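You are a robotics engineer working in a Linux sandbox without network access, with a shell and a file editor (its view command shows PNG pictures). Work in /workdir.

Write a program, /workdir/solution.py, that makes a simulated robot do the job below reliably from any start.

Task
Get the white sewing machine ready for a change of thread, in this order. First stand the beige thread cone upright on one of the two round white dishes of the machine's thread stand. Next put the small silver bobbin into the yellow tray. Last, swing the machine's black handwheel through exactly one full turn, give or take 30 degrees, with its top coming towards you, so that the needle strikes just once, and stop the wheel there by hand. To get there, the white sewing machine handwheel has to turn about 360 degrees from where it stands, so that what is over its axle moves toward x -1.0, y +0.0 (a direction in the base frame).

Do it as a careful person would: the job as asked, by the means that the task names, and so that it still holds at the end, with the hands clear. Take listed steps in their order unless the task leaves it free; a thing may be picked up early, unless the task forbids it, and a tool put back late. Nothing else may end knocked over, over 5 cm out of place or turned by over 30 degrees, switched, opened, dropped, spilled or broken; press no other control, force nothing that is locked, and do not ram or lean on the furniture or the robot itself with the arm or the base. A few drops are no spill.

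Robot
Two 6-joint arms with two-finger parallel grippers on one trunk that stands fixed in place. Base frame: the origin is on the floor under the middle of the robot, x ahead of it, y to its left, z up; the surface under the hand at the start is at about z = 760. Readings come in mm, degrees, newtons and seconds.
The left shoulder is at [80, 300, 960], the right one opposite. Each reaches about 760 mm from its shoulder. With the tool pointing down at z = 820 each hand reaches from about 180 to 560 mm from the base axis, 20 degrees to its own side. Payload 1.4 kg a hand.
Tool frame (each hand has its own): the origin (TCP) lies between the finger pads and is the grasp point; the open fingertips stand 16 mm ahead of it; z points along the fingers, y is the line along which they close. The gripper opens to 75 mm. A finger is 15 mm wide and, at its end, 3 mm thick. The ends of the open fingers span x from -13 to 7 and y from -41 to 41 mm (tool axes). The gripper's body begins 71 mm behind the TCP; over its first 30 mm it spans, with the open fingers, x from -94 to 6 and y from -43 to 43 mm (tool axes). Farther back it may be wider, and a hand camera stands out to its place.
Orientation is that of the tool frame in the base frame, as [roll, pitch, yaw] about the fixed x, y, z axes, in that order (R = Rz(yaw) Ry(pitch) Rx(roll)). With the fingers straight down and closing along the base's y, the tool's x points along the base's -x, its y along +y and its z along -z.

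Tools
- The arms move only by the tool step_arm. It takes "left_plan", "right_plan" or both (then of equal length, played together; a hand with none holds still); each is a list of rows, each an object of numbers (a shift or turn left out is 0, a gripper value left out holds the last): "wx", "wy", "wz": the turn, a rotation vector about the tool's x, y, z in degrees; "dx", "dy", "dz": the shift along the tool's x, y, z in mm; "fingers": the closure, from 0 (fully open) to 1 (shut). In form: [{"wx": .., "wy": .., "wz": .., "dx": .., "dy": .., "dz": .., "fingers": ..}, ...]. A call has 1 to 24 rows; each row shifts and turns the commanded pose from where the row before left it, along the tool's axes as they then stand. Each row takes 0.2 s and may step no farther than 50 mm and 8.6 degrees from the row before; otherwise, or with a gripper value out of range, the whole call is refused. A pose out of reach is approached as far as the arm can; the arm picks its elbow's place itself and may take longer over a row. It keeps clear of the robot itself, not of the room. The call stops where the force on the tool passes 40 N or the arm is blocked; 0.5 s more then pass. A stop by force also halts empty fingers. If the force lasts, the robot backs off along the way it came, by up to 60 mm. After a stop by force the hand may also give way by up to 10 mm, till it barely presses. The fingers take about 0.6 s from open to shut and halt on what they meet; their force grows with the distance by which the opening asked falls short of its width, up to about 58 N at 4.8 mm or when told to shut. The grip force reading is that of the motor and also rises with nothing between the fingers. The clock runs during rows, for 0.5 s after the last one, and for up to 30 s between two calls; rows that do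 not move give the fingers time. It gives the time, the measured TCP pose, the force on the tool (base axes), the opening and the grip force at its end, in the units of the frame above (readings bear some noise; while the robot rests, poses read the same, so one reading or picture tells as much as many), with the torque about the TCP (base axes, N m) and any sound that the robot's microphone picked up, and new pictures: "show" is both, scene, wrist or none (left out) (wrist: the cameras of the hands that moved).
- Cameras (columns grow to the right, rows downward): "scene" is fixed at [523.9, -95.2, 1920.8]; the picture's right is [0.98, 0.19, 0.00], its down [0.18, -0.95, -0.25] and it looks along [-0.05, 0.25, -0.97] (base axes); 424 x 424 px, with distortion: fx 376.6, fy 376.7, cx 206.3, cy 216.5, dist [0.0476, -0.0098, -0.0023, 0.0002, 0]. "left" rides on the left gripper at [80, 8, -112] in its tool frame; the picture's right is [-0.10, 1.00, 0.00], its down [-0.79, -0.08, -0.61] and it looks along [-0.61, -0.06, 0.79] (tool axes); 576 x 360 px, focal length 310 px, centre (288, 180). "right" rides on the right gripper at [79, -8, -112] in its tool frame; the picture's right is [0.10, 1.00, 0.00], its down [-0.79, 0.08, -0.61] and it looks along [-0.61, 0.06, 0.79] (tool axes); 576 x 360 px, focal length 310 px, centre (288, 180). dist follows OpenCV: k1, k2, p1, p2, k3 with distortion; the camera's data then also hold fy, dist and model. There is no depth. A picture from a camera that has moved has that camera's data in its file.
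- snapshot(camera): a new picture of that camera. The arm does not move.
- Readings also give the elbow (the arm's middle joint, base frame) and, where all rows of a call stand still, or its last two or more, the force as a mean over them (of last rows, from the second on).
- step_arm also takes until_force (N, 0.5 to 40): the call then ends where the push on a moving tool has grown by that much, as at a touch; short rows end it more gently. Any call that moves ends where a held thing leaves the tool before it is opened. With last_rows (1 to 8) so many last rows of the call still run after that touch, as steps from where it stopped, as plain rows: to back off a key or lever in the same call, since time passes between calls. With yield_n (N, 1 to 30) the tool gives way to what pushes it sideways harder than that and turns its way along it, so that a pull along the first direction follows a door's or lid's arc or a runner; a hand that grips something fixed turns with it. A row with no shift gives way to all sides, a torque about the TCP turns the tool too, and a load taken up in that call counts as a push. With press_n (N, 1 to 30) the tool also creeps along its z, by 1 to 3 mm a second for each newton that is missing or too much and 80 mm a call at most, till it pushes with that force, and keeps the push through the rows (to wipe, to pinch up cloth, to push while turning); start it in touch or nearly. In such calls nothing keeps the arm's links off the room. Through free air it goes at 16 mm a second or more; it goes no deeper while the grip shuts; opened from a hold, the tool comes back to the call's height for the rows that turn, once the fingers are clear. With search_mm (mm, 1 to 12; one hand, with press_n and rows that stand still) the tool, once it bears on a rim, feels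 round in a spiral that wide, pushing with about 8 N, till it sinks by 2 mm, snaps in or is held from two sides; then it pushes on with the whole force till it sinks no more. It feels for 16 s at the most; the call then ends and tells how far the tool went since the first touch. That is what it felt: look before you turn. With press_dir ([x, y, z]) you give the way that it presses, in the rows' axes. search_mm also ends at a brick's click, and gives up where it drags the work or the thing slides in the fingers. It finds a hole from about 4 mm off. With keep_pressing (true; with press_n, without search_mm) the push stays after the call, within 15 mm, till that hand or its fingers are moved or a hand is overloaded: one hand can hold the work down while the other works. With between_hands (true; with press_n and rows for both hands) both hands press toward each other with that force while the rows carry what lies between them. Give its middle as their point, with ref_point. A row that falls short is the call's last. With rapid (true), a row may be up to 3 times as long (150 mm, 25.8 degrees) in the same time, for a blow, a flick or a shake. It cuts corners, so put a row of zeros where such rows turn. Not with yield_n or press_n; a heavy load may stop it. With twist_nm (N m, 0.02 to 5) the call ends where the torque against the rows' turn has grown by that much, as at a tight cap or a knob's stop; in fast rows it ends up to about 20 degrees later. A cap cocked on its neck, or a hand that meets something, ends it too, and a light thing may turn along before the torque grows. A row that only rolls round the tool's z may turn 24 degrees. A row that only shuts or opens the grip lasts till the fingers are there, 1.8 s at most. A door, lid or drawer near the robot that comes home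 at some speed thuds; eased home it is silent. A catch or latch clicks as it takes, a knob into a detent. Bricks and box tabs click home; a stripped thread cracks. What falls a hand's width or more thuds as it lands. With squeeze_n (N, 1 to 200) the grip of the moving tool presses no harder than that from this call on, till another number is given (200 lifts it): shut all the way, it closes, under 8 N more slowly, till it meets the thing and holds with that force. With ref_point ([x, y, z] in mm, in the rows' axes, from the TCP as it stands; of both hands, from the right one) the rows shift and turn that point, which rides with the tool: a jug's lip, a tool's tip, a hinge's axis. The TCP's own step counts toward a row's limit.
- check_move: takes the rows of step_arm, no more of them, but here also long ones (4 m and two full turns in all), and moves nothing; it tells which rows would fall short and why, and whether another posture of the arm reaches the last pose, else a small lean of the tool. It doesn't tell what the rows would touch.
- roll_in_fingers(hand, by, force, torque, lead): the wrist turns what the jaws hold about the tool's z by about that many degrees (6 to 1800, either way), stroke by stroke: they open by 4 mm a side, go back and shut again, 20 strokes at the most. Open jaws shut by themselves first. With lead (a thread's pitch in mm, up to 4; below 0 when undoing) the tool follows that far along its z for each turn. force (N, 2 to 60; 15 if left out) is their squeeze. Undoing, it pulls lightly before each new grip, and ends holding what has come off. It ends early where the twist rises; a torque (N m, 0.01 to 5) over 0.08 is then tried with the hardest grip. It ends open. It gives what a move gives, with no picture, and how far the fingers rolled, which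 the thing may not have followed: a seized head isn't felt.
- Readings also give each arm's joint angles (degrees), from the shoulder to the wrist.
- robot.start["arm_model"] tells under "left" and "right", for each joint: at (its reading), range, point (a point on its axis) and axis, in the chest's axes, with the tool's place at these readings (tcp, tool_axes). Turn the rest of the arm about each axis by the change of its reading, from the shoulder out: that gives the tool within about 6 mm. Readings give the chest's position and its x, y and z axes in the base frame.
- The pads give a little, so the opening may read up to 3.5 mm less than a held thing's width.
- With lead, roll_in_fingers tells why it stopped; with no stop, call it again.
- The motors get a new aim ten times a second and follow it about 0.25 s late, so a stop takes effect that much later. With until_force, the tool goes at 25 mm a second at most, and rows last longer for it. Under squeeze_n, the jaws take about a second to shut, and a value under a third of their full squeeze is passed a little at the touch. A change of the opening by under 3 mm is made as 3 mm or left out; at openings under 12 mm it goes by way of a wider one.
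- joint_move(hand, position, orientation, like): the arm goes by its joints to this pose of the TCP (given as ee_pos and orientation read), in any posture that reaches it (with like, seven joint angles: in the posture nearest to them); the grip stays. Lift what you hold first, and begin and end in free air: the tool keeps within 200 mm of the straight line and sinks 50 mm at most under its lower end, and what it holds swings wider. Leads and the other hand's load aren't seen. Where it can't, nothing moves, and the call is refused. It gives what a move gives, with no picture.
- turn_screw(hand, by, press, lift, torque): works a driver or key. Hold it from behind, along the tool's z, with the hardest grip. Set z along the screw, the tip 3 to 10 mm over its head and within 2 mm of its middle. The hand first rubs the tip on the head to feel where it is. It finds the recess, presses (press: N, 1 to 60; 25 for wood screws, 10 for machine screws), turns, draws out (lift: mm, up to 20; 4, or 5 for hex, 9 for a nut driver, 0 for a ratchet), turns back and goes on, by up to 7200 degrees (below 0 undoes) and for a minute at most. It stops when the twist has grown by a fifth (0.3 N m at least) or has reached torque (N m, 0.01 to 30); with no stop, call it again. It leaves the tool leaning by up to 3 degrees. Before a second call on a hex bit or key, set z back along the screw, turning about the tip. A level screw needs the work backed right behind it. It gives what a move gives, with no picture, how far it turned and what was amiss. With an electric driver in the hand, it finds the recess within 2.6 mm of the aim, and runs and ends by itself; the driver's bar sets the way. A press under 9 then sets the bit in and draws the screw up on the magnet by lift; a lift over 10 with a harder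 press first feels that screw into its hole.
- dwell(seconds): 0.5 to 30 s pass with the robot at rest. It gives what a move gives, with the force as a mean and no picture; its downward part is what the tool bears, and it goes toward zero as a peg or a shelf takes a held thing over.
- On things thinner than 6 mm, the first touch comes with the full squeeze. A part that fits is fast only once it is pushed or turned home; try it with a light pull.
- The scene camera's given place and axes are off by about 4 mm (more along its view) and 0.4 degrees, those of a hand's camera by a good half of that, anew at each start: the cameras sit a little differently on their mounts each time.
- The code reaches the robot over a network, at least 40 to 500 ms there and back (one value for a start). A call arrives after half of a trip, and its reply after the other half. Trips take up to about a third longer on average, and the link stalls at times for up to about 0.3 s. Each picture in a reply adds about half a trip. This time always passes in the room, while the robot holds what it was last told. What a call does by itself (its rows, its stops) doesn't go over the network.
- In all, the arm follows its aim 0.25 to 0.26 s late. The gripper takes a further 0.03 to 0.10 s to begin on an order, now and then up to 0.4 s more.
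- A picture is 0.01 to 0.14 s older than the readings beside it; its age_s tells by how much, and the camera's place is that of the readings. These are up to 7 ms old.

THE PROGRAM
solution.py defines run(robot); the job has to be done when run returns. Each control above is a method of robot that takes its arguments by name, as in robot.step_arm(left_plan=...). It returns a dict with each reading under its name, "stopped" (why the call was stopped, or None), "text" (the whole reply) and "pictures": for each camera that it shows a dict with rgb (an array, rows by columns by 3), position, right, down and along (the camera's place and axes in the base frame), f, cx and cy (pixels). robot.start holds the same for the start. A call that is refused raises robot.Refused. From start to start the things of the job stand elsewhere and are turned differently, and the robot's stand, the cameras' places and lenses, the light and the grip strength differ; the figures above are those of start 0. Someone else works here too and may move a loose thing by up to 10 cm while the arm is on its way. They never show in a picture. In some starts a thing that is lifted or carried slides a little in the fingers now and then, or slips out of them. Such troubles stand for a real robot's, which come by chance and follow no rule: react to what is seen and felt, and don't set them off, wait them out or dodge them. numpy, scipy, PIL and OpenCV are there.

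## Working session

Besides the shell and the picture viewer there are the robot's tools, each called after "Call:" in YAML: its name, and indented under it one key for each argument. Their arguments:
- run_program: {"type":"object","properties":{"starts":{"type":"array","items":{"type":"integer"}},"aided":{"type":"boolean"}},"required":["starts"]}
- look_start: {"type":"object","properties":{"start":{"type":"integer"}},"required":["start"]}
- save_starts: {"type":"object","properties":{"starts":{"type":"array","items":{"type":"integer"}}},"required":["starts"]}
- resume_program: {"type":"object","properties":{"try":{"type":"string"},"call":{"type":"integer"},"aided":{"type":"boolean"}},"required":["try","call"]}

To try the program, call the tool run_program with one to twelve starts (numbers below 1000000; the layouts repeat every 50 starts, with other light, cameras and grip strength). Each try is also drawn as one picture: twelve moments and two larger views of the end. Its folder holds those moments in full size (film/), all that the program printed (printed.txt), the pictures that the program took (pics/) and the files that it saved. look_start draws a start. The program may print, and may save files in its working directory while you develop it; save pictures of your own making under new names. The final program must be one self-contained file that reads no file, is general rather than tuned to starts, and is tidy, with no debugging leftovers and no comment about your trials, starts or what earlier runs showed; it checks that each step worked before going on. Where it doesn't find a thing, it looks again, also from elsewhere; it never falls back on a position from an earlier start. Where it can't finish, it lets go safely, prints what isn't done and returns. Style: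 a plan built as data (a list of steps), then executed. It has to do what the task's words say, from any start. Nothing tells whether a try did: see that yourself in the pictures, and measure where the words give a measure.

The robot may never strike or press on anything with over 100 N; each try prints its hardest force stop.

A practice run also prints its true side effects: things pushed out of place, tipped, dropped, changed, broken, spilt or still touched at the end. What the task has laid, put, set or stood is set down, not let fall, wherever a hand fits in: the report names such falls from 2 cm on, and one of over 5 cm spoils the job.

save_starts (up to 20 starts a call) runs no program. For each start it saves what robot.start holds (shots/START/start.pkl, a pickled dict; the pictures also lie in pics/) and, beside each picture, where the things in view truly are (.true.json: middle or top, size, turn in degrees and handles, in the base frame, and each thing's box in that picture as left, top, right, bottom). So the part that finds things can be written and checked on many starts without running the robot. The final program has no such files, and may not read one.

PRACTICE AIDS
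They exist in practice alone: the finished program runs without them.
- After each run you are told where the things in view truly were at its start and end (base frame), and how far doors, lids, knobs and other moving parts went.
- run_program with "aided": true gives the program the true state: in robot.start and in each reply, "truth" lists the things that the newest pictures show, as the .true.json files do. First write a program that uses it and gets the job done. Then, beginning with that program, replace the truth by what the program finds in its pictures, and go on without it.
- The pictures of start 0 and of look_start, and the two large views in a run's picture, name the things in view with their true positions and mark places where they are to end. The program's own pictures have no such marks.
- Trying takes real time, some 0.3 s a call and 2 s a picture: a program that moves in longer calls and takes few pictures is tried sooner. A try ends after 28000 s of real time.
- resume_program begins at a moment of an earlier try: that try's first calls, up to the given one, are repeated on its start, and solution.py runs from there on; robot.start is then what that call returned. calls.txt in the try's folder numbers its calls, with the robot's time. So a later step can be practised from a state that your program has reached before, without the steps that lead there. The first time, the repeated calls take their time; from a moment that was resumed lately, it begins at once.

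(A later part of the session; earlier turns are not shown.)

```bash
    set_down(job, place, WIDEST)
    arm.refuge = backed(arm.pose, *PLACE_STAGES[2])
    arm.slide(arm.refuge, push=np.zeros(3))
    seen = sight_cone(job.rig.look(arm.hand), job.places["cone"], 8.0)
    job.note("cone left", cone=job.places["cone"], seen=seen, lean=seen is not None and np.degrees(seen[:2, 2]))  # DEV
    if seen is None or not is_upright(seen):
        raise job.lose_track("cone")


def cone_stands_on_dish(job):
    cone = job.places["cone"]
    if cone is None or not is_upright(cone):
        return False
    misses = cone[:3, 3] - apply(job.rig.machine, DISHES)
    return bool(np.any((length(misses[:, :2]) < 36) & (np.abs(misses[:, 2]) < 40)))
E
cat > src/i_bobbin.py <<'E'


# ---------------------------------------------------------------- the bobbin

PINCH = shift([3.0, 0.0, 5.0 - FINGERTIP])  # from the middle of the pinched bobbin to the tool
PICK_OPENING, LAY_OPENING = 56.0, 42.0


def top_grip(place, azimuth, dip):
    return shift(place + 7.0 * UP) @ aim(azimuth, dip) @ PINCH


def hovering(grip, distance):
    """The tool drawn back along its fingers, so that the hand's camera still sees the place."""
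    return shift(0.2 * distance * UP) @ grip @ shift([0, 0, -0.8 * distance])


def best_top_grip(job, hand, place, dip, opening):
    """The ease and the azimuth of the best grip at a place: within reach, with nothing dark under the fingertips."""
    grips = top_grip(place, AZIMUTHS, dip)
    stages = np.stack([hovering(grips, distance) for distance in (0.0, 30.0, 70.0)], axis=1)
    ease = np.minimum(job.rig.room_now().ease(hand, stages, opening, touching=("table",), ignoring=("bobbin",)), 0.7)
    tips = apply(grips, np.column_stack(combinations((-12, 6), np.array([-1.4, -1, 1, 1.4]) * opening / 2, [FINGERTIP])))
    ease -= (1 - ramp(job.rig.overview.values("light", tips, 1.0), 0.3, 0.5)).mean(axis=1) * (opening == PICK_OPENING)
    ease -= 0.001 * np.abs(wrap(AZIMUTHS - heading(place - ARM_BASE[hand])))
    return ease.max(), AZIMUTHS[np.argmax(ease)]


def best_laying(job, hand, tray, dip):
    """The ease, the offset along the tray, the azimuth and the dip for laying down a bobbin taken at that dip."""
    options = []
    for offset, change in zip(*combinations((0.0, -25.0, 25.0), (0.0, -10.0, 10.0, -20.0, 20.0))):
        ease, azimuth = best_top_grip(job, hand, apply(tray, [(offset, 0, TRAY_FLOOR)])[0], dip + change, LAY_OPENING)
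        options.append((ease - 0.004 * abs(offset) - 0.012 * abs(change), offset, azimuth, dip + change))
        if options[0][0] > 0.4:
            break
    return max(options)


def choose_bobbin_grip(job, place, tray):
    options = []
    for hand in HANDS:
        for dip in (100.0, 90.0, 80.0, 70.0, 60.0, 50.0):
            picking, azimuth = best_top_grip(job, hand, place, dip, PICK_OPENING)
            if picking > -0.3:
                laying = best_laying(job, hand, tray, dip)[0]
                options.append((min(picking, laying + 0.2) - 0.005 * abs(dip - 80), hand, azimuth, dip))
    score, *choice = max(options, default=(-1.0,))
    job.note("bobbin grip", best=score, choice=str(choice))  # DEV
    if score < -0.3:
        raise Trouble("neither arm reaches both the bobbin and the tray")
    return choice


def sight_bobbin(job, view, place, reach):
    """Where the hand's camera shows the bobbin, within reach of a place."""
    likeness, seen = max(find_bobbins(view, patch(place, reach, 1.5), 2, 20.0), key=lambda lead: lead[0], default=(0, None))
    job.note("bobbin seen", guess=place, seen=seen, scores=[likeness])  # DEV
    if likeness < 0.42:
        raise job.lose_track("bobbin")
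    return seen


def take_bobbin(job):
    rig, tray, place = job.rig, locate(job, "tray"), locate(job, "bobbin")[:3, 3]
    job.false_leads.append(place)
    job.record("bobbin", None)
    hand, azimuth, dip = choose_bobbin_grip(job, place, tray)
    arm = job.use(hand)
    arm.travel(hovering(top_grip(place, azimuth, dip), 70.0))
    arm.fingers(PICK_OPENING)
    arm.settle(4.0)
    view = rig.look(hand)
    offset = fingertip_offset(view, arm.pose, arm.opening)
    if offset is not None:
        view.pose, rig.camera_fixes[hand] = view.pose @ shift(offset), rig.camera_fixes[hand] @ shift(offset)
    place = sight_bobbin(job, view, place, 45.0)
    job.false_leads.pop()
    arm.slide(hovering(top_grip(place, azimuth, dip), 28.0))
    arm.settle()
    goal = place = sight_bobbin(job, rig.look(hand), place, 18.0)
    for _ in range(3):
        arm.slide(backed(top_grip(goal, azimuth, dip), 0.0, 12.0))
        arm.settle(1.5)
        arm.lower_to_touch(30.0)
        arm.rest()
        place = sight_bobbin(job, rig.look(hand), place, 15.0)
        miss = place + 7.0 * UP - (arm.pose @ inverse(PINCH))[:3, 3]
        job.note("table", miss=miss)  # DEV
        if length(miss[:2]) < 5 and miss[2] > -6:
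            break
        goal = goal + miss * (1, 1, 0)
        arm.slide(backed(arm.aimed, 0.0, 12.0))
    arm.fingers(0.0, 20.0)
    job.note("bobbin gripped", opening=arm.opening)  # DEV
    if not 8 < arm.opening < 30:
        raise job.lose_track("bobbin")
    job.origin = arm.pose
    job.take_up("bobbin", inverse(arm.pose) @ shift(place))
    arm.slide(backed(arm.aimed, 0.0, 40.0))
    arm.refuge = None
    check_hold(job)


def lay_bobbin(job):
    rig, arm, tray = job.rig, job.arm, locate(job, "tray")
    ease, offset, azimuth, dip = best_laying(job, arm.hand, tray, np.degrees(np.arctan2(job.hold[2, 2] * -1, -job.hold[0, 2])))
    job.note("laying", ease=ease, offset=offset, az=azimuth, dip=dip)  # DEV
    middle = [(offset, 0.0, TRAY_FLOOR)]
    arm.travel(hovering(top_grip(apply(tray, middle)[0], azimuth, dip), 70.0))
    arm.settle(4.0)
    check_hold(job)
    seen = find_tray(rig.look(arm.hand), patch(tray[:3, 3], 45.0, 5.0))
    job.note("tray seen", tray=tray, seen=seen, opening=arm.opening)  # DEV
    if seen is None or abs(seen[:3, 0] @ tray[:3, 0]) < 0.85:
        raise job.lose_track("tray")
    place = seen[:3, 3] + offset * seen[:3, 0] * np.sign(seen[:3, 0] @ tray[:3, 0]) + TRAY_FLOOR * UP
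    arm.slide(hovering(top_grip(place, azimuth, dip), 28.0))
    arm.settle(3.0)
    if not yellow_round(rig.look(arm.hand), place):
        raise job.lose_track("tray")
    set_down(job, top_grip(place, azimuth, dip), LAY_OPENING)
    arm.slide(backed(arm.aimed, 0.0, 20.0), push=np.zeros(3))
    arm.slide(hovering(arm.aimed, 50.0))
    arm.fingers(WIDEST)
    view = rig.look(arm.hand)
    job.bobbin_laid = yellow_round(view, sight_bobbin(job, view, place, 45.0))
    if not job.bobbin_laid:
        raise Trouble("the bobbin lies outside of the tray")
E
cat > src/j_wheel.py <<'E'


# ---------------------------------------------------------------- the handwheel
# The shut fingertips press on the wheel's face, a quarter turn from its white mark, and take it round like a crank.

FULL_TURN, CLOSE_ENOUGH = 360.0, 16.0
CRANK_RADIUS, CRANK_LEAD, CRANK_PRESS = 37.0, -90.0, 13.0
NAIL = np.array([-9.0, 0.0, FINGERTIP])  # the point of the fingertips that meets the wheel


def crank_poses(wheel, slant, angles, gap, radius=CRANK_RADIUS):
    return wheel @ shift(spoke(np.asarray(angles, float), radius) - (0, gap, 0)) @ slant @ shift(-NAIL)


def nail_angle(arm, wheel):
    x, _, z = apply(inverse(wheel) @ arm.pose, [NAIL])[0]
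    return np.degrees(np.arctan2(-x, z))


def choose_crank(job, wheel):
    """The hand, and its orientation in the wheel's frame, that go round most easily with reach to spare."""
    azimuths, dips = combinations(np.arange(45.0, 116.0, 5.0), np.arange(0.0, 31.0, 5.0))
    slants = aim(azimuths, dips)
    poses = np.stack([crank_poses(wheel, slants, angle, gap, radius) for angle in range(0, 360, 45)
                      for gap, radius in ((-12.0, CRANK_RADIUS + 15), (60.0, CRANK_RADIUS))], axis=1)
    options = []
    for hand in HANDS:
        ease = job.rig.room_now().ease(hand, poses, 0.0, touching=("wheel", "machine"))
        scores = np.minimum(ease, 0.8) - 0.006 * np.abs(azimuths - 80) - 0.01 * np.abs(dips - 15)
        options.append((scores.max(), hand, np.argmax(scores)))
    score, hand, best = max(options)
    job.note("crank", score=score, which=hand, az=azimuths[best], dip=dips[best])  # DEV
    if score < -0.5:
        raise Trouble("neither arm reaches the wheel")
    return hand, slants[best]


def read_wheel(job, wheel, reach):
    """Look at the wheel and add up how far its mark has come. Gives the wheel's frame and whether the mark showed."""
    view = job.rig.look(job.arm.hand)
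    seen = sight_wheel(view, wheel, reach)
    mark = None if seen is None else find_mark(view, seen)
    if mark is not None:
        if job.mark is not None:
            job.turned += wrap(mark - job.mark - job.unseen / 2) + job.unseen / 2
        job.mark, job.unseen = mark, 0.0
    nail = apply(inverse(wheel if seen is None else seen) @ job.arm.pose, [NAIL])[0]  # DEV
    job.note("wheel", wheel=wheel, seen=seen, mark=mark, turned=job.turned, unseen=job.unseen, true=[x["now"] for x in job.rig.readings.get("truth", []) if "handwheel" in x["name"]], nail=[np.hypot(nail[0], nail[2]), np.degrees(np.arctan2(-nail[0], nail[2])) % 360, nail[1]])  # DEV
    return wheel if seen is None else seen, mark is not None


def face_wheel(job, wheel, slant):
    """Hold the hand before the wheel where its camera sees the mark, and give the wheel's frame."""
    for angle, gap in ((90.0, 70.0), (180.0, 70.0), (270.0, 70.0), (90.0, 40.0), (0.0, 90.0)):
        job.arm.travel(crank_poses(wheel, slant, angle, gap))
        job.arm.settle(4.0)
        wheel, marked = read_wheel(job, wheel, 36.0)
        if marked:
            return wheel
    raise Trouble("the wheel's mark does not show")


def crank(job, wheel, slant):
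    """Take the wheel round to the end of its turn, stroke by stroke, hold it still there and lift off."""
    arm, angle, way = job.arm, job.mark + CRANK_LEAD, np.sign(FULL_TURN - job.turned)
    arm.slide(crank_poses(wheel, slant, angle, 20.0), 20.0)
    arm.settle()
    wheel = read_wheel(job, wheel, 12.0)[0]
    arm.slide(crank_poses(wheel, slant, angle, 2.0))
    arm.slide(crank_poses(wheel, slant, angle, 0.0), push=CRANK_PRESS * wheel[:3, 1])
    press = CRANK_PRESS
    for _ in range(30):
        wheel, marked = read_wheel(job, wheel, 9.0)
        left, before = way * (FULL_TURN - job.turned - job.unseen), nail_angle(arm, wheel)
        if left < 6:
            break
        if marked:
            press = CRANK_PRESS + 12.0 * float(ramp(abs(wrap(before - job.mark - CRANK_LEAD)), 15.0, 60.0))
        angles = angle + way * np.clip(0.6 * left, 5.0, 30.0) * np.linspace(0, 1, 7)[1:]
        pushes = (press * np.array([0, 1, 0]) + spoke(angles + 90, 2.0 * way)) @ wheel[:3, :3].T
        try:
            arm.follow(solve_joints(arm.hand, crank_poses(wheel, slant, angles, 0.0)), 6.0, pushes)
        finally:
            angle, job.unseen = angles[-1], job.unseen + wrap(nail_angle(arm, wheel) - before)
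    arm.rest(press * wheel[:3, 1])
    arm.slide(arm.aimed, push=np.zeros(3))
    arm.slide(shift(-30 * wheel[:3, 1]) @ arm.aimed)


def turn_wheel(job):
    wheel = job.rig.machine @ shift(WHEEL_FACE)
    hand, slant = choose_crank(job, wheel)
    job.use(hand).fingers(0.0, 15.0)
    wheel = face_wheel(job, wheel, slant)
    if not wheel_has_turned(job):
        crank(job, wheel, slant)
        face_wheel(job, wheel, slant)


def wheel_has_turned(job):
    return job.unseen == 0 and abs(job.turned - FULL_TURN) < CLOSE_ENOUGH
E
cat > src/k_run.py <<'E'


# ---------------------------------------------------------------- the plan

Step = namedtuple("Step", "name actions is_done tries")

PLAN = [Step("find the sewing machine", (locate_machine,), lambda job: job.rig.room is not None, 3),
        Step("pick up the thread cone", (take_cone,), lambda job: job.held == "cone" or cone_stands_on_dish(job), 8),
        Step("stand the cone on a dish", (stand_cone, survey), cone_stands_on_dish, 7),
        Step("pick up the bobbin", (take_bobbin,), lambda job: job.held == "bobbin" or job.bobbin_laid, 10),
        Step("lay the bobbin in the tray", (lay_bobbin, survey), lambda job: job.bobbin_laid, 6),
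        Step("turn the handwheel once", (turn_wheel, survey), wheel_has_turned, 6)]


def back_off(job):
    """After trouble, take the hand back into free air, with what it still holds, and look at the table again."""
    arm = job.arm
    if arm is None:
        return
    arm.rest()
    if job.held:
        job.rig.call("dwell", seconds=1.5)
        if arm.opening < 6:
            job.give_up(None)
    elif 6 < arm.opening < 50:
        arm.fingers(WIDEST)
    if arm.refuge is not None:
        arm.slide(arm.refuge)
    if job.held != "cone":
        glance(job)
        survey(job)


def let_go(job):
    """Put what the hand still holds back where it was taken from."""
    if job.held:
        put_back(job, job.origin)


def attempt(job, name, *actions):
    try:
        for action in actions:
            action(job)
    except (Trouble, ValueError) as trouble:
        job.note("TROUBLE", name=name, what=str(trouble))  # DEV
        __import__("traceback").print_exc() if isinstance(trouble, ValueError) else None  # DEV
        print(f"{name}: {trouble}")
        return False
    return True


def steps_left(job):
    """The plan from its first step whose result does not hold."""
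    return next((PLAN[number:] for number, step in enumerate(PLAN) if not step.is_done(job)), [])


def run(robot):
    job, tries = Job(robot), Counter()
    while left := steps_left(job):
        step = left[0]
        tries[step.name] += 1
        if tries[step.name] > step.tries:
            break
        if not attempt(job, step.name, *step.actions):
            attempt(job, "back off", back_off)
    if job.rig.room is not None:
        attempt(job, "let go", let_go)
        attempt(job, "take the hands away", park_arms)
    print("Not done: " + "; ".join(step.name for step in left if not step.is_done(job)) if left else "Done.")
E
python - <<'E'
p='/workdir/src/e_room.py';s=open(p).read()
s=s.replace('''    def gaps(self, hand, joints, opening, load=None, touching=()):
        """Each of the arm's balls' gap to the nearest obstacle. Fingers and load may touch the named ones."""''','''    def gaps(self, hand, joints, opening, load=None, touching=(), ignoring=()):
        """Each of the arm's balls' gap to the nearest obstacle, but for those ignored or touched by fingers and load."""''')
s=s.replace("if name != hand:","if name != hand and name not in ignoring:")
s=s.replace("def ease(self, hand, poses, opening, load=None, touching=()):","def ease(self, hand, poses, opening, load=None, touching=(), ignoring=()):")
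s=s.replace("opening, load, touching).min(axis=(-2, -1))","opening, load, touching, ignoring).min(axis=(-2, -1))")
open(p,'w').write(s)
p='/workdir/src/f_motion.py';s=open(p).read()
s=s.replace('''    def park(self):
        """Fold the arm up''','''    def rise(self, height):
        """Lift the tool straight toward a height, as far as there is reach and room."""
        if self.aimed[2, 3] < height:
            poses = blend(self.aimed, backed(self.aimed, 0.0, height - self.aimed[2, 3]), np.linspace(0, 1, 12))
            ease = self.rig.room_now().ease(self.hand, poses[:, None], self.opening, ignoring=("cone",))
            self.slide(poses[np.cumprod(ease >= min(ease[0], 0.3)).sum() - 1], 25.0)

    def park(self):
        """Fold the arm up''')
s=s.replace('''
    def park(self):
        for arm in self.arms.values():
            arm.park()
''','')
open(p,'w').write(s)
p='/workdir/src/i_bobbin.py';s=open(p).read()
s=s.replace("np.arctan2(job.hold[2, 2] * -1, -job.hold[0, 2])","np.arctan2(-job.hold[2, 2], -job.hold[0, 2])")
open(p,'w').write(s)
E
python dev/build.py dev; python -m pyflakes dev/S.py 2>&1 | head; cd dev; cat > t_plan.py <<'E'
from logs import *
from multiprocessing import Pool
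class R:
    def __init__(s,d): s.start=d;s.n=[]
    def note(s,tag,**kw): s.n.append((tag,kw))
def setup(s):
    d,t=load(s);r=R(d);job=Job(r);rig=job.rig;rig.machine=t['M'];rig.room=Room(t['M'])
    rig.overview=view_at([('s',{},d)],0,'scene')[0]
    for h in HANDS: rig.readings[h+'_joint angles']=list(np.insert(PARKED-np.eye(6)[0]*35,2,0))
    job.record('cone',shift([*t['cone'][:2],780]));job.record('tray',shift([*t['tray'][:2],780])@turn(2,t['tray_yaw']));job.record('bobbin',shift([*t['bobbin'][:2],780]))
    return job,r,t
def one(s):
    job,r,t=setup(s);out=''
    try:
        h,g=choose_cone_grip(job,job.places['cone'],STANDING);out+='cone %s %.2f az %d dip %d'%(h[0],r.n[0][1]['best'],heading(g[:3,2]),-np.degrees(np.arcsin(g[2,2])))+(' REGRIP' if len(r.n)>1 else '')
        pl=best_placing(job,h,inverse(g),np.eye(4));job.record('cone',pl[0]@inverse(g));out+=' place %.2f'%pl[1]
    except Trouble as e: out+=str(e)
    try:
        c=choose_bobbin_grip(job,job.places['bobbin'][:3,3],job.places['tray']);out+=' | bob %.2f %s %d %d lay %s'%(r.n[-1][1]['best'],c[0][0],c[1],c[2],show(best_laying(job,c[0],job.places['tray'],c[2])))
    except Trouble as e: out+=' | '+str(e)
    return s,out
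if __name__=='__main__':
    for s,o in Pool(2).map(one,range(50)): print(s,o)
E
OMP_NUM_THREADS=1 python t_plan.py
```

```text
python3.13: No module named pyflakes
0 cone l 1.04 az -20 dip 15 place 0.55 | bob 0.66 l -70 80 lay [0.69 0.00 -20.0 80.0]
1 cone r 1.21 az -10 dip 15 place 0.70 | bob 0.55 l -50 80 lay [0.35 0.00 -60.0 80.0]
2 cone r 1.18 az 0 dip 15 place 0.70 | bob 0.70 r 40 80 lay [0.67 0.00 30.0 80.0]
3 cone l 0.94 az -29 dip 15 place 0.46 | bob 0.65 l -70 80 lay [0.64 0.00 -20.0 80.0]
4 cone r 1.01 az 10 dip 15 place 0.52 | bob 0.65 l -40 70 lay [0.65 0.00 20.0 70.0]
5 cone r 1.22 az 20 dip 15 place 0.70 | bob 0.70 l -40 80 lay [0.52 0.00 -30.0 80.0]
6 cone r 1.04 az 50 dip 15 place 0.55 | bob 0.70 r 10 80 lay [0.66 0.00 10.0 80.0]
7 cone r 1.22 az 0 dip 15 place 0.70 | bob 0.70 r 40 80 lay [0.52 0.00 30.0 80.0]
8 cone r 1.24 az 20 dip 19 place 0.70 | bob 0.51 l -40 50 lay [0.46 0.00 -60.0 50.0]
9 cone r 1.00 az 80 dip 15 place 0.52 | bob 0.70 l -60 80 lay [0.60 0.00 0.00 80.0]
10 cone r 1.01 az 20 dip 15 place 0.52 | bob 0.70 l -40 80 lay [0.67 0.00 -10.0 80.0]
11 cone r 1.00 az -10 dip 15 place 0.52 | bob 0.70 r 30 80 lay [0.67 0.00 20.0 80.0]
12 cone r 1.22 az 40 dip 15 place 0.70 | bob 0.58 l -60 90 lay [0.43 0.00 -130.0 90.0]
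13 cone r 1.22 az 20 dip 15 place 0.70 | bob 0.58 r -40 70 lay [0.43 0.00 40.0 70.0]
14 cone r 1.14 az -29 dip 19 place 0.62 | bob 0.70 l -50 80 lay [0.51 0.00 -30.0 80.0]
15 cone r 0.94 az -29 dip 19 place 0.63 | bob 0.70 r 20 80 lay [0.61 0.00 140.0 80.0]
16 cone l 1.04 az 0 dip 15 place 0.55 | bob 0.60 l 0 90 lay [0.45 0.00 20.0 70.0]
17 cone r 0.99 az 70 dip 15 place 0.52 | bob 0.70 r 30 80 lay [0.53 0.00 0.00 70.0]
18 cone r 1.22 az -10 dip 15 place 0.70 | bob 0.69 r 50 80 lay [0.61 0.00 20.0 80.0]
19 cone r 1.01 az 20 dip 15 place 0.52 | bob 0.70 l -50 80 lay [0.66 0.00 0.00 80.0]
20 cone r 1.22 az 20 dip 15 place 0.70 | bob 0.61 r 70 70 lay [0.46 0.00 130.0 70.0]
21 cone r 1.20 az 80 dip 15 place 0.70 | bob 0.70 l -50 80 lay [0.61 0.00 -30.0 80.0]
22 cone l 1.04 az -20 dip 15 place 0.55 | bob 0.65 l -30 70 lay [0.63 0.00 20.0 70.0]
23 cone r 1.18 az -40 dip 15 place 0.70 | bob 0.70 l -50 80 lay [0.62 0.00 30.0 80.0]
24 cone l 1.03 az 50 dip 15 place 0.55 | bob 0.70 l -20 80 lay [0.58 0.00 10.0 70.0]
25 cone l 0.94 az -20 dip 15 place 0.46 | bob 0.70 l -30 80 lay [0.56 0.00 -20.0 70.0]
26 cone r 1.22 az 20 dip 15 place 0.70 | bob 0.59 r 0 90 lay [0.52 0.00 40.0 80.0]
27 cone r 1.04 az 10 dip 15 place 0.55 | bob 0.65 r 20 70 lay [0.65 0.00 0.00 70.0]
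28 cone r 0.97 az -50 dip 15 place 0.52 | bob 0.55 l -50 60 lay [0.45 0.00 -20.0 60.0]
29 cone r 1.21 az 70 dip 15 place 0.70 | bob 0.70 l -50 80 lay [0.64 0.00 20.0 80.0]
30 cone r 1.22 az 0 dip 15 place 0.70 | bob 0.70 r 40 80 lay [0.65 0.00 40.0 80.0]
31 cone r 1.23 az -40 dip 19 place 0.70 | bob 0.60 l -50 60 lay [0.65 0.00 -40.0 60.0]
32 cone r 1.22 az 29 dip 15 place 0.70 | bob 0.63 l -50 80 lay [0.43 0.00 -30.0 80.0]
33 cone r 1.00 az 40 dip 15 place 0.52 | bob 0.70 r 20 80 lay [0.69 0.00 60.0 80.0]
34 cone r 1.20 az 80 dip 15 place 0.70 | bob 0.70 l -50 80 lay [0.51 0.00 -10.0 80.0]
35 cone r 1.01 az 29 dip 15 place 0.52 | bob 0.70 l -50 80 lay [0.68 0.00 -20.0 80.0]
36 cone r 1.22 az 29 dip 15 place 0.70 | bob 0.70 r 40 80 lay [0.61 0.00 150.0 80.0]
37 cone r 1.01 az 20 dip 15 place 0.52 | bob 0.67 r 20 80 lay [0.67 0.00 30.0 80.0]
38 cone r 1.23 az -20 dip 19 place 0.70 | bob 0.54 r 10 60 lay [0.44 0.00 -30.0 60.0]
39 cone r 1.22 az -10 dip 15 place 0.70 | bob 0.57 l -70 80 lay [0.53 0.00 -30.0 80.0]
40 cone r 1.04 az -20 dip 15 place 0.55 | bob 0.70 r 10 80 lay [0.55 0.00 30.0 80.0]
41 cone l 0.93 az 40 dip 15 place 0.46 | bob 0.65 l -50 70 lay [0.65 0.00 -70.0 70.0]
42 cone l 0.93 az 50 dip 15 place 0.46 | bob 0.70 l -20 80 lay [0.52 0.00 20.0 80.0]
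43 cone r 1.00 az 20 dip 15 place 0.52 | bob 0.70 r 30 80 lay [0.66 0.00 20.0 80.0]
44 cone r 1.22 az 29 dip 15 place 0.70 | bob 0.69 r 60 80 lay [0.50 0.00 20.0 80.0]
45 cone r 1.24 az 10 dip 19 place 0.70 | bob 0.65 l -40 70 lay [0.50 0.00 -30.0 60.0]
46 cone r 1.22 az 29 dip 15 place 0.70 | bob 0.70 l -50 80 lay [0.54 0.00 -40.0 80.0]
47 cone r 1.00 az -20 dip 15 place 0.52 | bob 0.67 l -50 80 lay [0.68 0.00 -20.0 80.0]
48 cone r 1.22 az 20 dip 15 place 0.70 | bob 0.70 l -60 80 lay [0.67 0.00 -70.0 80.0]
49 cone r 1.23 az -10 dip 19 place 0.70 | bob 0.70 r -10 80 lay [0.60 0.00 -70.0 80.0]
```

Call:
run_program:
  starts: [2,3,8,20,49,72,56,31]
  aided: true

```text
start 2: the program ran to its end; ended at 154 s after 122 calls; force stops 0; side effects: none; picture: runs/021_start2/film.png
truly, at the start (base frame, mm): thread cone middle [430.0, -60.0, 853.0], turned -173.0 degrees; white sewing machine thread stand top [715.0, -70.0, 966.0], turned -90.0 degrees; bobbin middle [335.0, -99.0, 785.0], turned 130.0 degrees; finished tray top [290.0, 73.0, 783.0], turned 104.0 degrees; white sewing machine handwheel middle [485.0, 101.0, 1005.0], turned to -0.0 degrees (shut 0.0, open 360.0); thread cone middle [330.0, -320.0, 845.0], turned 177.0 degrees; oil can middle [450.0, -450.0, 853.0], turned 130.0 degrees; seam tape roll middle [500.0, -330.0, 766.0], turned 90.0 degrees; white sewing machine bobbin cover middle [485.0, 403.0, 799.0], slid to 0.0 (shut 0.0, open 70.0); white sewing machine reverse lever middle [407.0, 198.0, 855.0], turned to 0.0 degrees (shut 0.0, open 30.0); white sewing machine stitch dial middle [415.0, 185.0, 930.0], turned to 90.0 degrees (shut 0.0, open 180.0); white sewing machine foot lifter middle [446.0, 565.0,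 912.0], turned to -0.0 degrees (shut 0.0, open 60.0); thread cone middle [650.0, -350.0, 833.0], turned 27.0 degrees; thread cone middle [630.0, -470.0, 833.0], turned -179.0 degrees; cross screwdriver middle [670.0, -265.0, 772.0], turned -180.0 degrees; notepad middle [370.0, -590.0, 764.0], turned 100.0 degrees
truly, at the end (base frame, mm): thread cone middle [713.0, -155.0, 1039.0], turned -168.0 degrees; white sewing machine thread stand top [715.0, -70.0, 966.0], turned -90.0 degrees; bobbin middle [290.0, 75.0, 789.0], turned 120.0 degrees; finished tray top [289.0, 74.0, 783.0], turned 104.0 degrees; white sewing machine handwheel middle [485.0, 101.0, 1005.0], turned to 357.5 degrees (shut 0.0, open 360.0); thread cone middle [330.0, -320.0, 845.0], turned 177.0 degrees; oil can middle [450.0, -450.0, 853.0], turned 130.0 degrees; white sewing machine foot lifter middle [446.0, 565.0, 912.0], turned to -0.0 degrees (shut 0.0, open 60.0); seam tape roll middle [500.0, -330.0, 766.0], turned 90.0 degrees; notepad middle [370.0, -590.0, 764.0], turned 100.0 degrees; white sewing machine stitch dial middle [415.0, 185.0, 930.0], turned to 90.0 degrees (shut 0.0, open 180.0); white sewing machine bobbin cover middle [485.0, 403.0, 799.0], slid to 0.0 (shut 0.0, open 70.0); white sewing machine reverse lever middle [407.0, 198.0, 855.0], turned to 0.0 degrees (shut 0.0, open 30.0); thread cone middle [650.0, -350.0, 833.0], turned 27.0 degrees; thread cone middle [630.0, -470.0, 833.0], turned -179.0 degrees
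truly, parts that move: white sewing machine handwheel turns from 0 (shut) to 360 (open) degrees: -0 at the start, -0 to 357.5 on the way, 357.5 at the end; white sewing machine bobbin cover slides from 0 (shut) to 70 (open) mm: 0 at the start, 0 to 0 on the way, 0 at the end; white sewing machine reverse lever turns from 0 (shut) to 30 (open) degrees: 0 at the start, 0 to 0 on the way, 0 at the end; white sewing machine stitch dial turns from 0 (shut) to 180 (open) degrees: 90 at the start, 90 to 90 on the way, 90 at the end; white sewing machine foot lifter turns from 0 (shut) to 60 (open) degrees: -0 at the start, -0 to -0 on the way, -0 at the end; white sewing machine table power switch turns from 0 (shut) to 90 (open) degrees: 0 at the start, 0 to 0 on the way, 0 at the end; white sewing machine presser foot slides from 0 (shut) to 18 (open) mm: -0 at the start, -0 to -0 on the way, -0 at the end
Done.

start 3: the program ran to its end; ended at 440 s after 318 calls; force stops 3, the hardest at 40 N; side effects: none; picture: runs/021_start3/film.png
truly, at the start (base frame, mm): thread cone middle [559.0, 17.0, 853.0], turned 39.0 degrees; white sewing machine thread stand top [765.0, 80.0, 966.0], turned -90.0 degrees; bobbin middle [373.0, 164.0, 785.0], turned -171.0 degrees; finished tray top [325.0, 267.0, 783.0], turned 90.0 degrees; white sewing machine handwheel middle [535.0, 251.0, 1005.0], turned to -0.0 degrees (shut 0.0, open 360.0); parts tray middle [325.0, 267.0, 789.0], turned 90.0 degrees; oil can middle [500.0, -300.0, 853.0], turned 130.0 degrees; thread cone middle [380.0, -170.0, 845.0], turned 177.0 degrees; white sewing machine reverse lever middle [457.0, 348.0, 855.0], turned to 0.0 degrees (shut 0.0, open 30.0); white sewing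 machine stitch dial middle [465.0, 335.0, 930.0], turned to 90.0 degrees (shut 0.0, open 180.0); notepad middle [420.0, -440.0, 764.0], turned 100.0 degrees; seam tape roll middle [550.0, -180.0, 766.0], turned 90.0 degrees; white sewing machine table power switch middle [275.0, 170.0, 685.0], turned to 0.0 degrees (shut 0.0, open 90.0); thread cone middle [680.0, -320.0, 833.0], turned -179.0 degrees; thread cone middle [700.0, -200.0, 833.0], turned 27.0 degrees; white sewing machine bobbin cover middle [535.0, 553.0, 799.0], slid to 0.0 (shut 0.0, open 70.0)
truly, at the end (base frame, mm): thread cone middle [776.0, 166.0, 1039.0], turned 70.0 degrees; white sewing machine thread stand top [765.0, 80.0, 966.0], turned -90.0 degrees; bobbin middle [318.0, 270.0, 789.0], turned -154.0 degrees; finished tray top [325.0, 267.0, 783.0], turned 90.0 degrees; white sewing machine handwheel middle [535.0, 251.0, 1005.0], turned to 179.2 degrees (shut 0.0, open 360.0); white sewing machine stitch dial middle [465.0, 335.0, 930.0], turned to 90.0 degrees (shut 0.0, open 180.0); parts tray middle [325.0, 267.0, 789.0], turned 90.0 degrees; white sewing machine reverse lever middle [457.0, 348.0, 855.0], turned to 0.0 degrees (shut 0.0, open 30.0); thread cone middle [380.0, -170.0, 845.0], turned 177.0 degrees; oil can middle [500.0, -300.0, 853.0], turned 130.0 degrees; notepad middle [420.0, -440.0, 764.0], turned 100.0 degrees; white sewing machine table power switch middle [275.0, 170.0, 685.0], turned to 0.0 degrees (shut 0.0, open 90.0); seam tape roll middle [550.0, -180.0, 766.0], turned 90.0 degrees
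truly, parts that move: white sewing machine handwheel turns from 0 (shut) to 360 (open) degrees: -0 at the start, -0 to 323 on the way, 179.2 at the end; white sewing machine reverse lever turns from 0 (shut) to 30 (open) degrees: 0 at the start, 0 to 0 on the way, 0 at the end; white sewing machine stitch dial turns from 0 (shut) to 180 (open) degrees: 90 at the start, 90 to 90 on the way, 90 at the end; white sewing machine table power switch turns from 0 (shut) to 90 (open) degrees: 0 at the start, 0 to 0 on the way, 0 at the end; white sewing machine bobbin cover slides from 0 (shut) to 70 (open) mm: 0 at the start, 0 to 0 on the way, 0 at the end
pick up the bobbin: the bobbin is not where it seemed to be
turn the handwheel once: stopped in row 4 (right hand): the force on the tool passed its limit at 40 N (the readings are from after the stop); the commanded pose is now the measured one
turn the handwheel once: stopped in row 7 (right hand): the arm was blocked (hand on something outside); the commanded pose is now the measured one
turn the handwheel once: stopped in row 3 (right hand): the force on the tool passed its limit at 40 N (the readings are from after the stop); the commanded pose is now the measured one
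turn the handwheel once: stopped in row 12 (right hand): the arm was blocked (hand on something outside); the commanded pose is now the measured one
turn the handwheel once: stopped in row 5 (right hand): the force on the tool passed its limit at 40 N (the readings are from after the stop); the commanded pose is now the measured one
turn the handwheel once: stopped in row 12 (right hand): the arm was blocked (hand on something outside); the commanded pose is now the measured one
Not done: turn the handwheel once

start 8: the program ran to its end; ended at 391 s after 270 calls; force stops 0; side effects: front machine bobbin on the floor; front machine bobbin was dropped, not set down; picture: runs/021_start8/film.png
truly, at the start (base frame, mm): thread cone middle [636.0, -85.0, 853.0], turned -117.0 degrees; white sewing machine thread stand top [739.0, -343.0, 966.0], turned -135.0 degrees; bobbin middle [542.0, -103.0, 785.0], turned -1.0 degrees; finished tray top [630.0, 168.0, 783.0], turned -152.0 degrees; white sewing machine handwheel middle [697.0, -60.0, 1005.0], turned to -0.0 degrees (shut 0.0, open 360.0); thread cone middle [290.0, -247.0, 845.0], turned 132.0 degrees; seam tape roll middle [403.0, -375.0, 766.0], turned 45.0 degrees; oil can middle [283.0, -425.0, 853.0], turned 85.0 degrees; thread cone middle [495.0, -495.0, 833.0], turned -18.0 degrees; cross screwdriver middle [569.0, -449.0, 772.0], turned 135.0 degrees; thread cone middle [396.0, -566.0, 833.0], turned 136.0 degrees; parts tray middle [630.0, 168.0, 789.0], turned -152.0 degrees; white sewing machine table power switch middle [456.0, 67.0, 685.0], turned to 0.0 degrees (shut 0.0, open 90.0); notepad middle [127.0, -467.0, 764.0], turned 55.0 degrees; thread cone middle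 [615.0, -615.0, 845.0], turned 172.0 degrees; white sewing machine reverse lever middle [711.0, 64.0, 855.0], turned to 0.0 degrees (shut 0.0, open 30.0)
truly, at the end (base frame, mm): thread cone middle [685.0, -398.0, 1039.0], turned -149.0 degrees; white sewing machine thread stand top [739.0, -343.0, 966.0], turned -135.0 degrees; bobbin middle [288.0, 330.0, 5.0], turned 29.0 degrees; finished tray top [627.0, 171.0, 783.0], turned -151.0 degrees; white sewing machine handwheel middle [697.0, -60.0, 1005.0], turned to -0.0 degrees (shut 0.0, open 360.0); thread cone middle [290.0, -247.0, 845.0], turned 132.0 degrees; oil can middle [283.0, -425.0, 853.0], turned 85.0 degrees; seam tape roll middle [403.0, -375.0, 766.0], turned 45.0 degrees; notepad middle [127.0, -467.0, 764.0], turned 55.0 degrees; thread cone middle [396.0, -566.0, 833.0], turned 136.0 degrees; thread cone middle [495.0, -495.0, 833.0], turned -18.0 degrees; cross screwdriver middle [569.0, -449.0, 772.0], turned 135.0 degrees; tape measure middle [290.0, -700.0, 793.0], turned 75.0 degrees
truly, parts that move: white sewing machine handwheel turns from 0 (shut) to 360 (open) degrees: -0 at the start, -0 to -0 on the way, -0 at the end; white sewing machine table power switch turns from 0 (shut) to 90 (open) degrees: 0 at the start, 0 to 0 on the way, 0 at the end; white sewing machine reverse lever turns from 0 (shut) to 30 (open) degrees: 0 at the start, 0 to 0 on the way, 0 at the end; white sewing machine stitch dial turns from 0 (shut) to 180 (open) degrees: 90 at the start, 90 to 90 on the way, 90 at the end; white sewing machine bobbin cover slides from 0 (shut) to 70 (open) mm: 0 at the start, 0 to 0 on the way, 0 at the end; white sewing machine foot lifter turns from 0 (shut) to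 60 (open) degrees: -0 at the start, -0 to -0 on the way, -0 at the end
pick up the bobbin: the bobbin is not where it seemed to be
lay the bobbin in the tray: the tray is not where it seemed to be
lay the bobbin in the tray: the tray is not where it seemed to be
lay the bobbin in the tray: the tray is not where it seemed to be
lay the bobbin in the tray: the tray is not where it seemed to be
lay the bobbin in the tray: the tray is not where it seemed to be
lay the bobbin in the tray: stopped in row 5 (left hand): the held thing left the tool; the commanded pose is now the measured one
pick up the bobbin: neither arm reaches both the bobbin and the tray
pick up the bobbin: neither arm reaches both the bobbin and the tray
pick up the bobbin: neither arm reaches both the bobbin and the tray
pick up the bobbin: neither arm reaches both the bobbin and the tray
pick up the bobbin: neither arm reaches both the bobbin and the tray
pick up the bobbin: neither arm reaches both the bobbin and the tray
pick up the bobbin: the bobbin shows nowhere
pick up the bobbin: neither arm reaches both the bobbin and the tray
Not done: pick up the bobbin; lay the bobbin in the tray; turn the handwheel once

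start 20: the program ran to its end; ended at 245 s after 206 calls; force stops 0; side effects: none; picture: runs/021_start20/film.png
truly, at the start (base frame, mm): thread cone middle [599.0, -98.0, 853.0], turned -155.0 degrees; white sewing machine thread stand top [715.0, -70.0, 966.0], turned -90.0 degrees; bobbin middle [264.0, 8.0, 785.0], turned 2.0 degrees; finished tray top [283.0, 175.0, 783.0], turned 65.0 degrees; white sewing machine handwheel middle [485.0, 101.0, 1005.0], turned to -0.0 degrees (shut 0.0, open 360.0); thread cone middle [330.0, -320.0, 845.0], turned 177.0 degrees; oil can middle [450.0, -450.0, 853.0], turned 130.0 degrees; seam tape roll middle [500.0, -330.0, 766.0], turned 90.0 degrees; white sewing machine bobbin cover middle [485.0, 403.0, 799.0], slid to 0.0 (shut 0.0, open 70.0); white sewing machine reverse lever middle [407.0, 198.0, 855.0], turned to 0.0 degrees (shut 0.0, open 30.0); parts tray middle [283.0, 175.0, 789.0], turned 65.0 degrees; white sewing machine presser foot middle [493.0, 510.0, 831.0], slid to -0.0 (shut 0.0, open 18.0); thread cone middle [650.0, -350.0, 833.0], turned 27.0 degrees; thread cone middle [630.0, -470.0, 833.0], turned -179.0 degrees; cross screwdriver middle [670.0, -265.0, 772.0], turned -180.0 degrees; notepad middle [370.0, -590.0, 764.0], turned 100.0 degrees
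truly, at the end (base frame, mm): thread cone middle [720.0, -159.0, 1039.0], turned -165.0 degrees; white sewing machine thread stand top [715.0, -70.0, 966.0], turned -90.0 degrees; bobbin middle [280.0, 176.0, 789.0], turned 4.0 degrees; finished tray top [278.0, 172.0, 783.0], turned 66.0 degrees; white sewing machine handwheel middle [485.0, 101.0, 1005.0], turned to 363.4 degrees (shut 0.0, open 360.0); thread cone middle [330.0, -320.0, 845.0], turned 177.0 degrees; white sewing machine stitch dial middle [415.0, 185.0, 930.0], turned to 90.0 degrees (shut 0.0, open 180.0); white sewing machine reverse lever middle [407.0, 198.0, 855.0], turned to 0.0 degrees (shut 0.0, open 30.0); oil can middle [450.0, -450.0, 853.0], turned 130.0 degrees; parts tray middle [278.0, 172.0, 789.0], turned 66.0 degrees; white sewing machine bobbin cover middle [485.0, 403.0, 799.0], slid to 0.0 (shut 0.0, open 70.0); white sewing machine presser foot middle [493.0, 510.0, 831.0], slid to -0.0 (shut 0.0, open 18.0); seam tape roll middle [500.0, -330.0, 766.0], turned 90.0 degrees; notepad middle [370.0, -590.0, 764.0], turned 100.0 degrees; thread cone middle [650.0, -350.0, 833.0], turned 27.0 degrees; thread cone middle [630.0, -470.0, 833.0], turned -179.0 degrees
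truly, parts that move: white sewing machine handwheel turns from 0 (shut) to 360 (open) degrees: -0 at the start, -0 to 363.4 on the way, 363.4 at the end; white sewing machine bobbin cover slides from 0 (shut) to 70 (open) mm: 0 at the start, 0 to 0 on the way, 0 at the end; white sewing machine reverse lever turns from 0 (shut) to 30 (open) degrees: 0 at the start, 0 to 0 on the way, 0 at the end; white sewing machine presser foot slides from 0 (shut) to 18 (open) mm: -0 at the start, -0 to -0 on the way, -0 at the end; white sewing machine stitch dial turns from 0 (shut) to 180 (open) degrees: 90 at the start, 90 to 90 on the way, 90 at the end; white sewing machine table power switch turns from 0 (shut) to 90 (open) degrees: 0 at the start, 0 to 0 on the way, 0 at the end
pick up the bobbin: the left arm has no clear way
Done.

start 49: the program ran to its end; ended at 272 s after 176 calls; force stops 0; side effects: none; picture: runs/021_start49/film.png
truly, at the start (base frame, mm): thread cone middle [507.0, -545.0, 853.0], turned -69.0 degrees; white sewing machine thread stand top [380.0, -765.0, 966.0], turned -180.0 degrees; bobbin middle [413.0, -394.0, 785.0], turned -41.0 degrees; finished tray top [553.0, -350.0, 783.0], turned 1.0 degrees; white sewing machine handwheel middle [551.0, -535.0, 1005.0], turned to -0.0 degrees (shut 0.0, open 360.0); thread cone middle [100.0, -700.0, 833.0], turned -63.0 degrees; cross screwdriver middle [185.0, -720.0, 772.0], turned 90.0 degrees; seam tape roll middle [120.0, -550.0, 766.0], turned 0.0 degrees; thread cone middle [-20.0, -680.0, 833.0], turned 91.0 degrees; oil can middle [0.0, -500.0, 853.0], turned 40.0 degrees; thread cone middle [100.0, -870.0, 845.0], turned 127.0 degrees; thread cone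 middle [303.0, -390.0, 802.0], turned 90.0 degrees; needle box middle [-90.0, -820.0, 855.0], turned 14.0 degrees; notepad middle [-140.0, -420.0, 764.0], turned 10.0 degrees; thread cone middle [210.0, -1060.0, 793.0], turned -150.0 degrees
truly, at the end (base frame, mm): thread cone middle [295.0, -770.0, 1039.0], turned -119.0 degrees; white sewing machine thread stand top [380.0, -765.0, 966.0], turned -180.0 degrees; bobbin middle [413.0, -394.0, 785.0], turned -41.0 degrees; finished tray top [553.0, -350.0, 783.0], turned 1.0 degrees; white sewing machine handwheel middle [551.0, -535.0, 1005.0], turned to -0.0 degrees (shut 0.0, open 360.0); thread cone middle [303.0, -390.0, 802.0], turned 90.0 degrees; oil can middle [0.0, -500.0, 853.0], turned 40.0 degrees; seam tape roll middle [120.0, -550.0, 766.0], turned 0.0 degrees; parts tray middle [553.0, -350.0, 789.0], turned 1.0 degrees; white sewing machine stitch dial middle [635.0, -465.0, 930.0], turned to 90.0 degrees (shut 0.0, open 180.0); white sewing machine table power switch middle [470.0, -275.0, 685.0], turned to 0.0 degrees (shut 0.0, open 90.0); white sewing machine reverse lever middle [648.0, -457.0, 855.0], turned to 0.0 degrees (shut 0.0, open 30.0)
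truly, parts that move: white sewing machine handwheel turns from 0 (shut) to 360 (open) degrees: -0 at the start, -0 to -0 on the way, -0 at the end; white sewing machine stitch dial turns from 0 (shut) to 180 (open) degrees: 90 at the start, 90 to 90 on the way, 90 at the end; white sewing machine table power switch turns from 0 (shut) to 90 (open) degrees: 0 at the start, 0 to 0 on the way, 0 at the end; white sewing machine reverse lever turns from 0 (shut) to 30 (open) degrees: 0 at the start, 0 to 0 on the way, 0 at the end; white sewing machine bobbin cover slides from 0 (shut) to 70 (open) mm: 0 at the start, 0 to 0 on the way, 0 at the end
pick up the bobbin: the bobbin is not where it seemed to be
pick up the bobbin: the bobbin is not where it seemed to be
pick up the bobbin: neither arm reaches both the bobbin and the tray
pick up the bobbin: neither arm reaches both the bobbin and the tray
pick up the bobbin: the bobbin shows nowhere
pick up the bobbin: the bobbin shows nowhere
pick up the bobbin: the bobbin shows nowhere
pick up the bobbin: neither arm reaches both the bobbin and the tray
pick up the bobbin: the bobbin shows nowhere
pick up the bobbin: the bobbin shows nowhere
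Not done: pick up the bobbin; lay the bobbin in the tray; turn the handwheel once

start 72: the program ran to its end; ended at 247 s after 193 calls; force stops 1, the hardest at 40 N; side effects: none; picture: runs/021_start72/film.png
truly, at the start (base frame, mm): thread cone middle [562.0, 156.0, 853.0], turned 107.0 degrees; white sewing machine thread stand top [765.0, 180.0, 966.0], turned -90.0 degrees; bobbin middle [377.0, 136.0, 785.0], turned 162.0 degrees; white sewing machine handwheel middle [535.0, 351.0, 1005.0], turned to -0.0 degrees (shut 0.0, open 360.0); notepad middle [420.0, -340.0, 764.0], turned 100.0 degrees; white sewing machine stitch dial middle [465.0, 435.0, 930.0], turned to 90.0 degrees (shut 0.0, open 180.0); white sewing machine reverse lever middle [457.0, 448.0, 855.0], turned to 0.0 degrees (shut 0.0, open 30.0); oil can middle [500.0, -200.0, 853.0], turned 130.0 degrees; parts tray middle [330.0, 457.0, 789.0], turned -83.0 degrees; thread cone middle [380.0, -70.0, 845.0], turned 177.0 degrees; seam tape roll middle [550.0, -80.0, 766.0], turned 90.0 degrees; thread cone middle [680.0, -220.0, 833.0], turned -179.0 degrees; tape measure middle [700.0, -390.0, 793.0], turned 120.0 degrees; thread cone middle [700.0, -100.0, 833.0], turned 27.0 degrees; white sewing machine bobbin cover middle [535.0, 653.0, 799.0], slid to 0.0 (shut 0.0, open 70.0); cardboard core middle [560.0, -580.0, 660.0], turned 90.0 degrees
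truly, at the end (base frame, mm): thread cone middle [767.0, 254.0, 1039.0], turned 126.0 degrees; white sewing machine thread stand top [765.0, 180.0, 966.0], turned -90.0 degrees; white sewing machine handwheel middle [535.0, 351.0, 1005.0], turned to 350.9 degrees (shut 0.0, open 360.0); white sewing machine stitch dial middle [465.0, 435.0, 930.0], turned to 90.0 degrees (shut 0.0, open 180.0); parts tray middle [329.0, 464.0, 789.0], turned -83.0 degrees; notepad middle [420.0, -340.0, 764.0], turned 100.0 degrees; oil can middle [500.0, -200.0, 853.0], turned 130.0 degrees; thread cone middle [380.0, -70.0, 845.0], turned 177.0 degrees
truly, parts that move: white sewing machine handwheel turns from 0 (shut) to 360 (open) degrees: -0 at the start, -20.2 to 351 on the way, 350.9 at the end; white sewing machine stitch dial turns from 0 (shut) to 180 (open) degrees: 90 at the start, 90 to 90 on the way, 90 at the end; white sewing machine reverse lever turns from 0 (shut) to 30 (open) degrees: 0 at the start, 0 to 0 on the way, 0 at the end; white sewing machine bobbin cover slides from 0 (shut) to 70 (open) mm: 0 at the start, 0 to 0 on the way, 0 at the end; white sewing machine table power switch turns from 0 (shut) to 90 (open) degrees: 0 at the start, 0 to 0 on the way, 0 at the end; white sewing machine presser foot slides from 0 (shut) to 18 (open) mm: -0 at the start, -0 to -0 on the way, -0 at the end; white sewing machine foot lifter turns from 0 (shut) to 60 (open) degrees: -0 at the start, -0 to -0 on the way, -0 at the end
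turn the handwheel once: stopped in row 5 (left hand): the force on the tool passed its limit at 40 N (the readings are from after the stop); the commanded pose is now the measured one
Done.

start 56: the program ran to its end; ended at 178 s after 151 calls; force stops 0; side effects: none; picture: runs/021_start56/film.png
truly, at the start (base frame, mm): thread cone middle [498.0, -106.0, 853.0], turned -73.0 degrees; white sewing machine thread stand top [765.0, -220.0, 966.0], turned -90.0 degrees; bobbin middle [353.0, -250.0, 785.0], turned 6.0 degrees; finished tray top [335.0, 92.0, 783.0], turned -80.0 degrees; white sewing machine handwheel middle [535.0, -49.0, 1005.0], turned to -0.0 degrees (shut 0.0, open 360.0); thread cone middle [380.0, -470.0, 845.0], turned 177.0 degrees; parts tray middle [335.0, 92.0, 789.0], turned -80.0 degrees; white sewing machine bobbin cover middle [535.0, 253.0, 799.0], slid to 0.0 (shut 0.0, open 70.0); white sewing machine presser foot middle [543.0, 360.0, 831.0], slid to -0.0 (shut 0.0, open 18.0); seam tape roll middle [550.0, -480.0, 766.0], turned 90.0 degrees; white sewing machine reverse lever middle [457.0, 48.0, 855.0], turned to 0.0 degrees (shut 0.0, open 30.0); oil can middle [500.0, -600.0, 853.0], turned 130.0 degrees; thread cone middle [700.0, -500.0, 833.0], turned 27.0 degrees; cross screwdriver middle [720.0, -415.0, 772.0], turned -180.0 degrees; thread cone middle [680.0, -620.0, 833.0], turned -179.0 degrees
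truly, at the end (base frame, mm): thread cone middle [763.0, -135.0, 1039.0], turned -124.0 degrees; white sewing machine thread stand top [765.0, -220.0, 966.0], turned -90.0 degrees; bobbin middle [336.0, 99.0, 789.0], turned 16.0 degrees; finished tray top [335.0, 92.0, 783.0], turned -80.0 degrees; white sewing machine handwheel middle [535.0, -49.0, 1005.0], turned to 359.2 degrees (shut 0.0, open 360.0); thread cone middle [380.0, -470.0, 845.0], turned 177.0 degrees; white sewing machine presser foot middle [543.0, 360.0, 831.0], slid to -0.0 (shut 0.0, open 18.0); parts tray middle [335.0, 92.0, 789.0], turned -80.0 degrees; white sewing machine bobbin cover middle [535.0, 253.0, 799.0], slid to 0.0 (shut 0.0, open 70.0); white sewing machine reverse lever middle [457.0, 48.0, 855.0], turned to 0.0 degrees (shut 0.0, open 30.0); oil can middle [500.0, -600.0, 853.0], turned 130.0 degrees; seam tape roll middle [550.0, -480.0, 766.0], turned 90.0 degrees
truly, parts that move: white sewing machine handwheel turns from 0 (shut) to 360 (open) degrees: -0 at the start, -0.3 to 359.2 on the way, 359.2 at the end; white sewing machine bobbin cover slides from 0 (shut) to 70 (open) mm: 0 at the start, 0 to 0 on the way, 0 at the end; white sewing machine presser foot slides from 0 (shut) to 18 (open) mm: -0 at the start, -0 to -0 on the way, -0 at the end; white sewing machine reverse lever turns from 0 (shut) to 30 (open) degrees: 0 at the start, 0 to 0 on the way, 0 at the end; white sewing machine stitch dial turns from 0 (shut) to 180 (open) degrees: 90 at the start, 90 to 90 on the way, 90 at the end; white sewing machine foot lifter turns from 0 (shut) to 60 (open) degrees: -0 at the start, -0 to -0 on the way, -0 at the end; white sewing machine table power switch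 turns from 0 (shut) to 90 (open) degrees: 0 at the start, 0 to 0 on the way, 0 at the end
Done.

start 31: the program ran to its end; ended at 921 s after 563 calls; force stops 1, the hardest at 40 N; side effects: none; picture: runs/021_start31/film.png
truly, at the start (base frame, mm): thread cone middle [566.0, -251.0, 853.0], turned -92.0 degrees; white sewing machine thread stand top [739.0, -343.0, 966.0], turned -135.0 degrees; bobbin middle [460.0, -114.0, 785.0], turned 99.0 degrees; finished tray top [581.0, 112.0, 783.0], turned -131.0 degrees; white sewing machine handwheel middle [697.0, -60.0, 1005.0], turned to -0.0 degrees (shut 0.0, open 360.0); seam tape roll middle [403.0, -375.0, 766.0], turned 45.0 degrees; oil can middle [283.0, -425.0, 853.0], turned 85.0 degrees; thread cone middle [495.0, -495.0, 833.0], turned -18.0 degrees; cross screwdriver middle [569.0, -449.0, 772.0], turned 135.0 degrees; thread cone middle [396.0, -566.0, 833.0], turned 136.0 degrees; parts tray middle [581.0, 112.0, 789.0], turned -131.0 degrees; white sewing machine table power switch middle [456.0, 67.0, 685.0], turned to 0.0 degrees (shut 0.0, open 90.0); notepad middle [127.0, -467.0, 764.0], turned 55.0 degrees; thread cone middle [615.0, -615.0, 845.0], turned 172.0 degrees; white sewing machine reverse lever middle [711.0, 64.0, 855.0], turned to 0.0 degrees (shut 0.0, open 30.0); white sewing machine stitch dial middle [707.0, 50.0, 930.0], turned to 90.0 degrees (shut 0.0, open 180.0)
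truly, at the end (base frame, mm): thread cone middle [691.0, -409.0, 1039.0], turned -63.0 degrees; white sewing machine thread stand top [739.0, -343.0, 966.0], turned -135.0 degrees; bobbin middle [596.0, 101.0, 789.0], turned 110.0 degrees; finished tray top [581.0, 111.0, 783.0], turned -131.0 degrees; white sewing machine handwheel middle [697.0, -60.0, 1005.0], turned to 275.1 degrees (shut 0.0, open 360.0); thread cone middle [290.0, -247.0, 845.0], turned 132.0 degrees; oil can middle [283.0, -425.0, 853.0], turned 85.0 degrees; seam tape roll middle [403.0, -375.0, 766.0], turned 45.0 degrees; notepad middle [127.0, -467.0, 764.0], turned 55.0 degrees; thread cone middle [396.0, -566.0, 833.0], turned 136.0 degrees; thread cone middle [495.0, -495.0, 833.0], turned -18.0 degrees; cross screwdriver middle [569.0, -449.0, 772.0], turned 135.0 degrees; tape measure middle [290.0, -700.0, 793.0], turned 75.0 degrees
truly, parts that move: white sewing machine handwheel turns from 0 (shut) to 360 (open) degrees: -0 at the start, -0 to 295.6 on the way, 275.1 at the end; white sewing machine table power switch turns from 0 (shut) to 90 (open) degrees: 0 at the start, 0 to 0 on the way, 0 at the end; white sewing machine reverse lever turns from 0 (shut) to 30 (open) degrees: 0 at the start, 0 to 0 on the way, 0 at the end; white sewing machine stitch dial turns from 0 (shut) to 180 (open) degrees: 90 at the start, 90 to 90 on the way, 90 at the end; white sewing machine bobbin cover slides from 0 (shut) to 70 (open) mm: 0 at the start, 0 to 0 on the way, 0 at the end
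pick up the bobbin: the left arm cannot reach
pick up the bobbin: the left arm cannot reach
pick up the bobbin: the left arm cannot reach
turn the handwheel once: stopped in row 5 (right hand): the force on the tool passed its limit at 40 N (the readings are from after the stop); the commanded pose is now the measured one
Not done: turn the handwheel once
```

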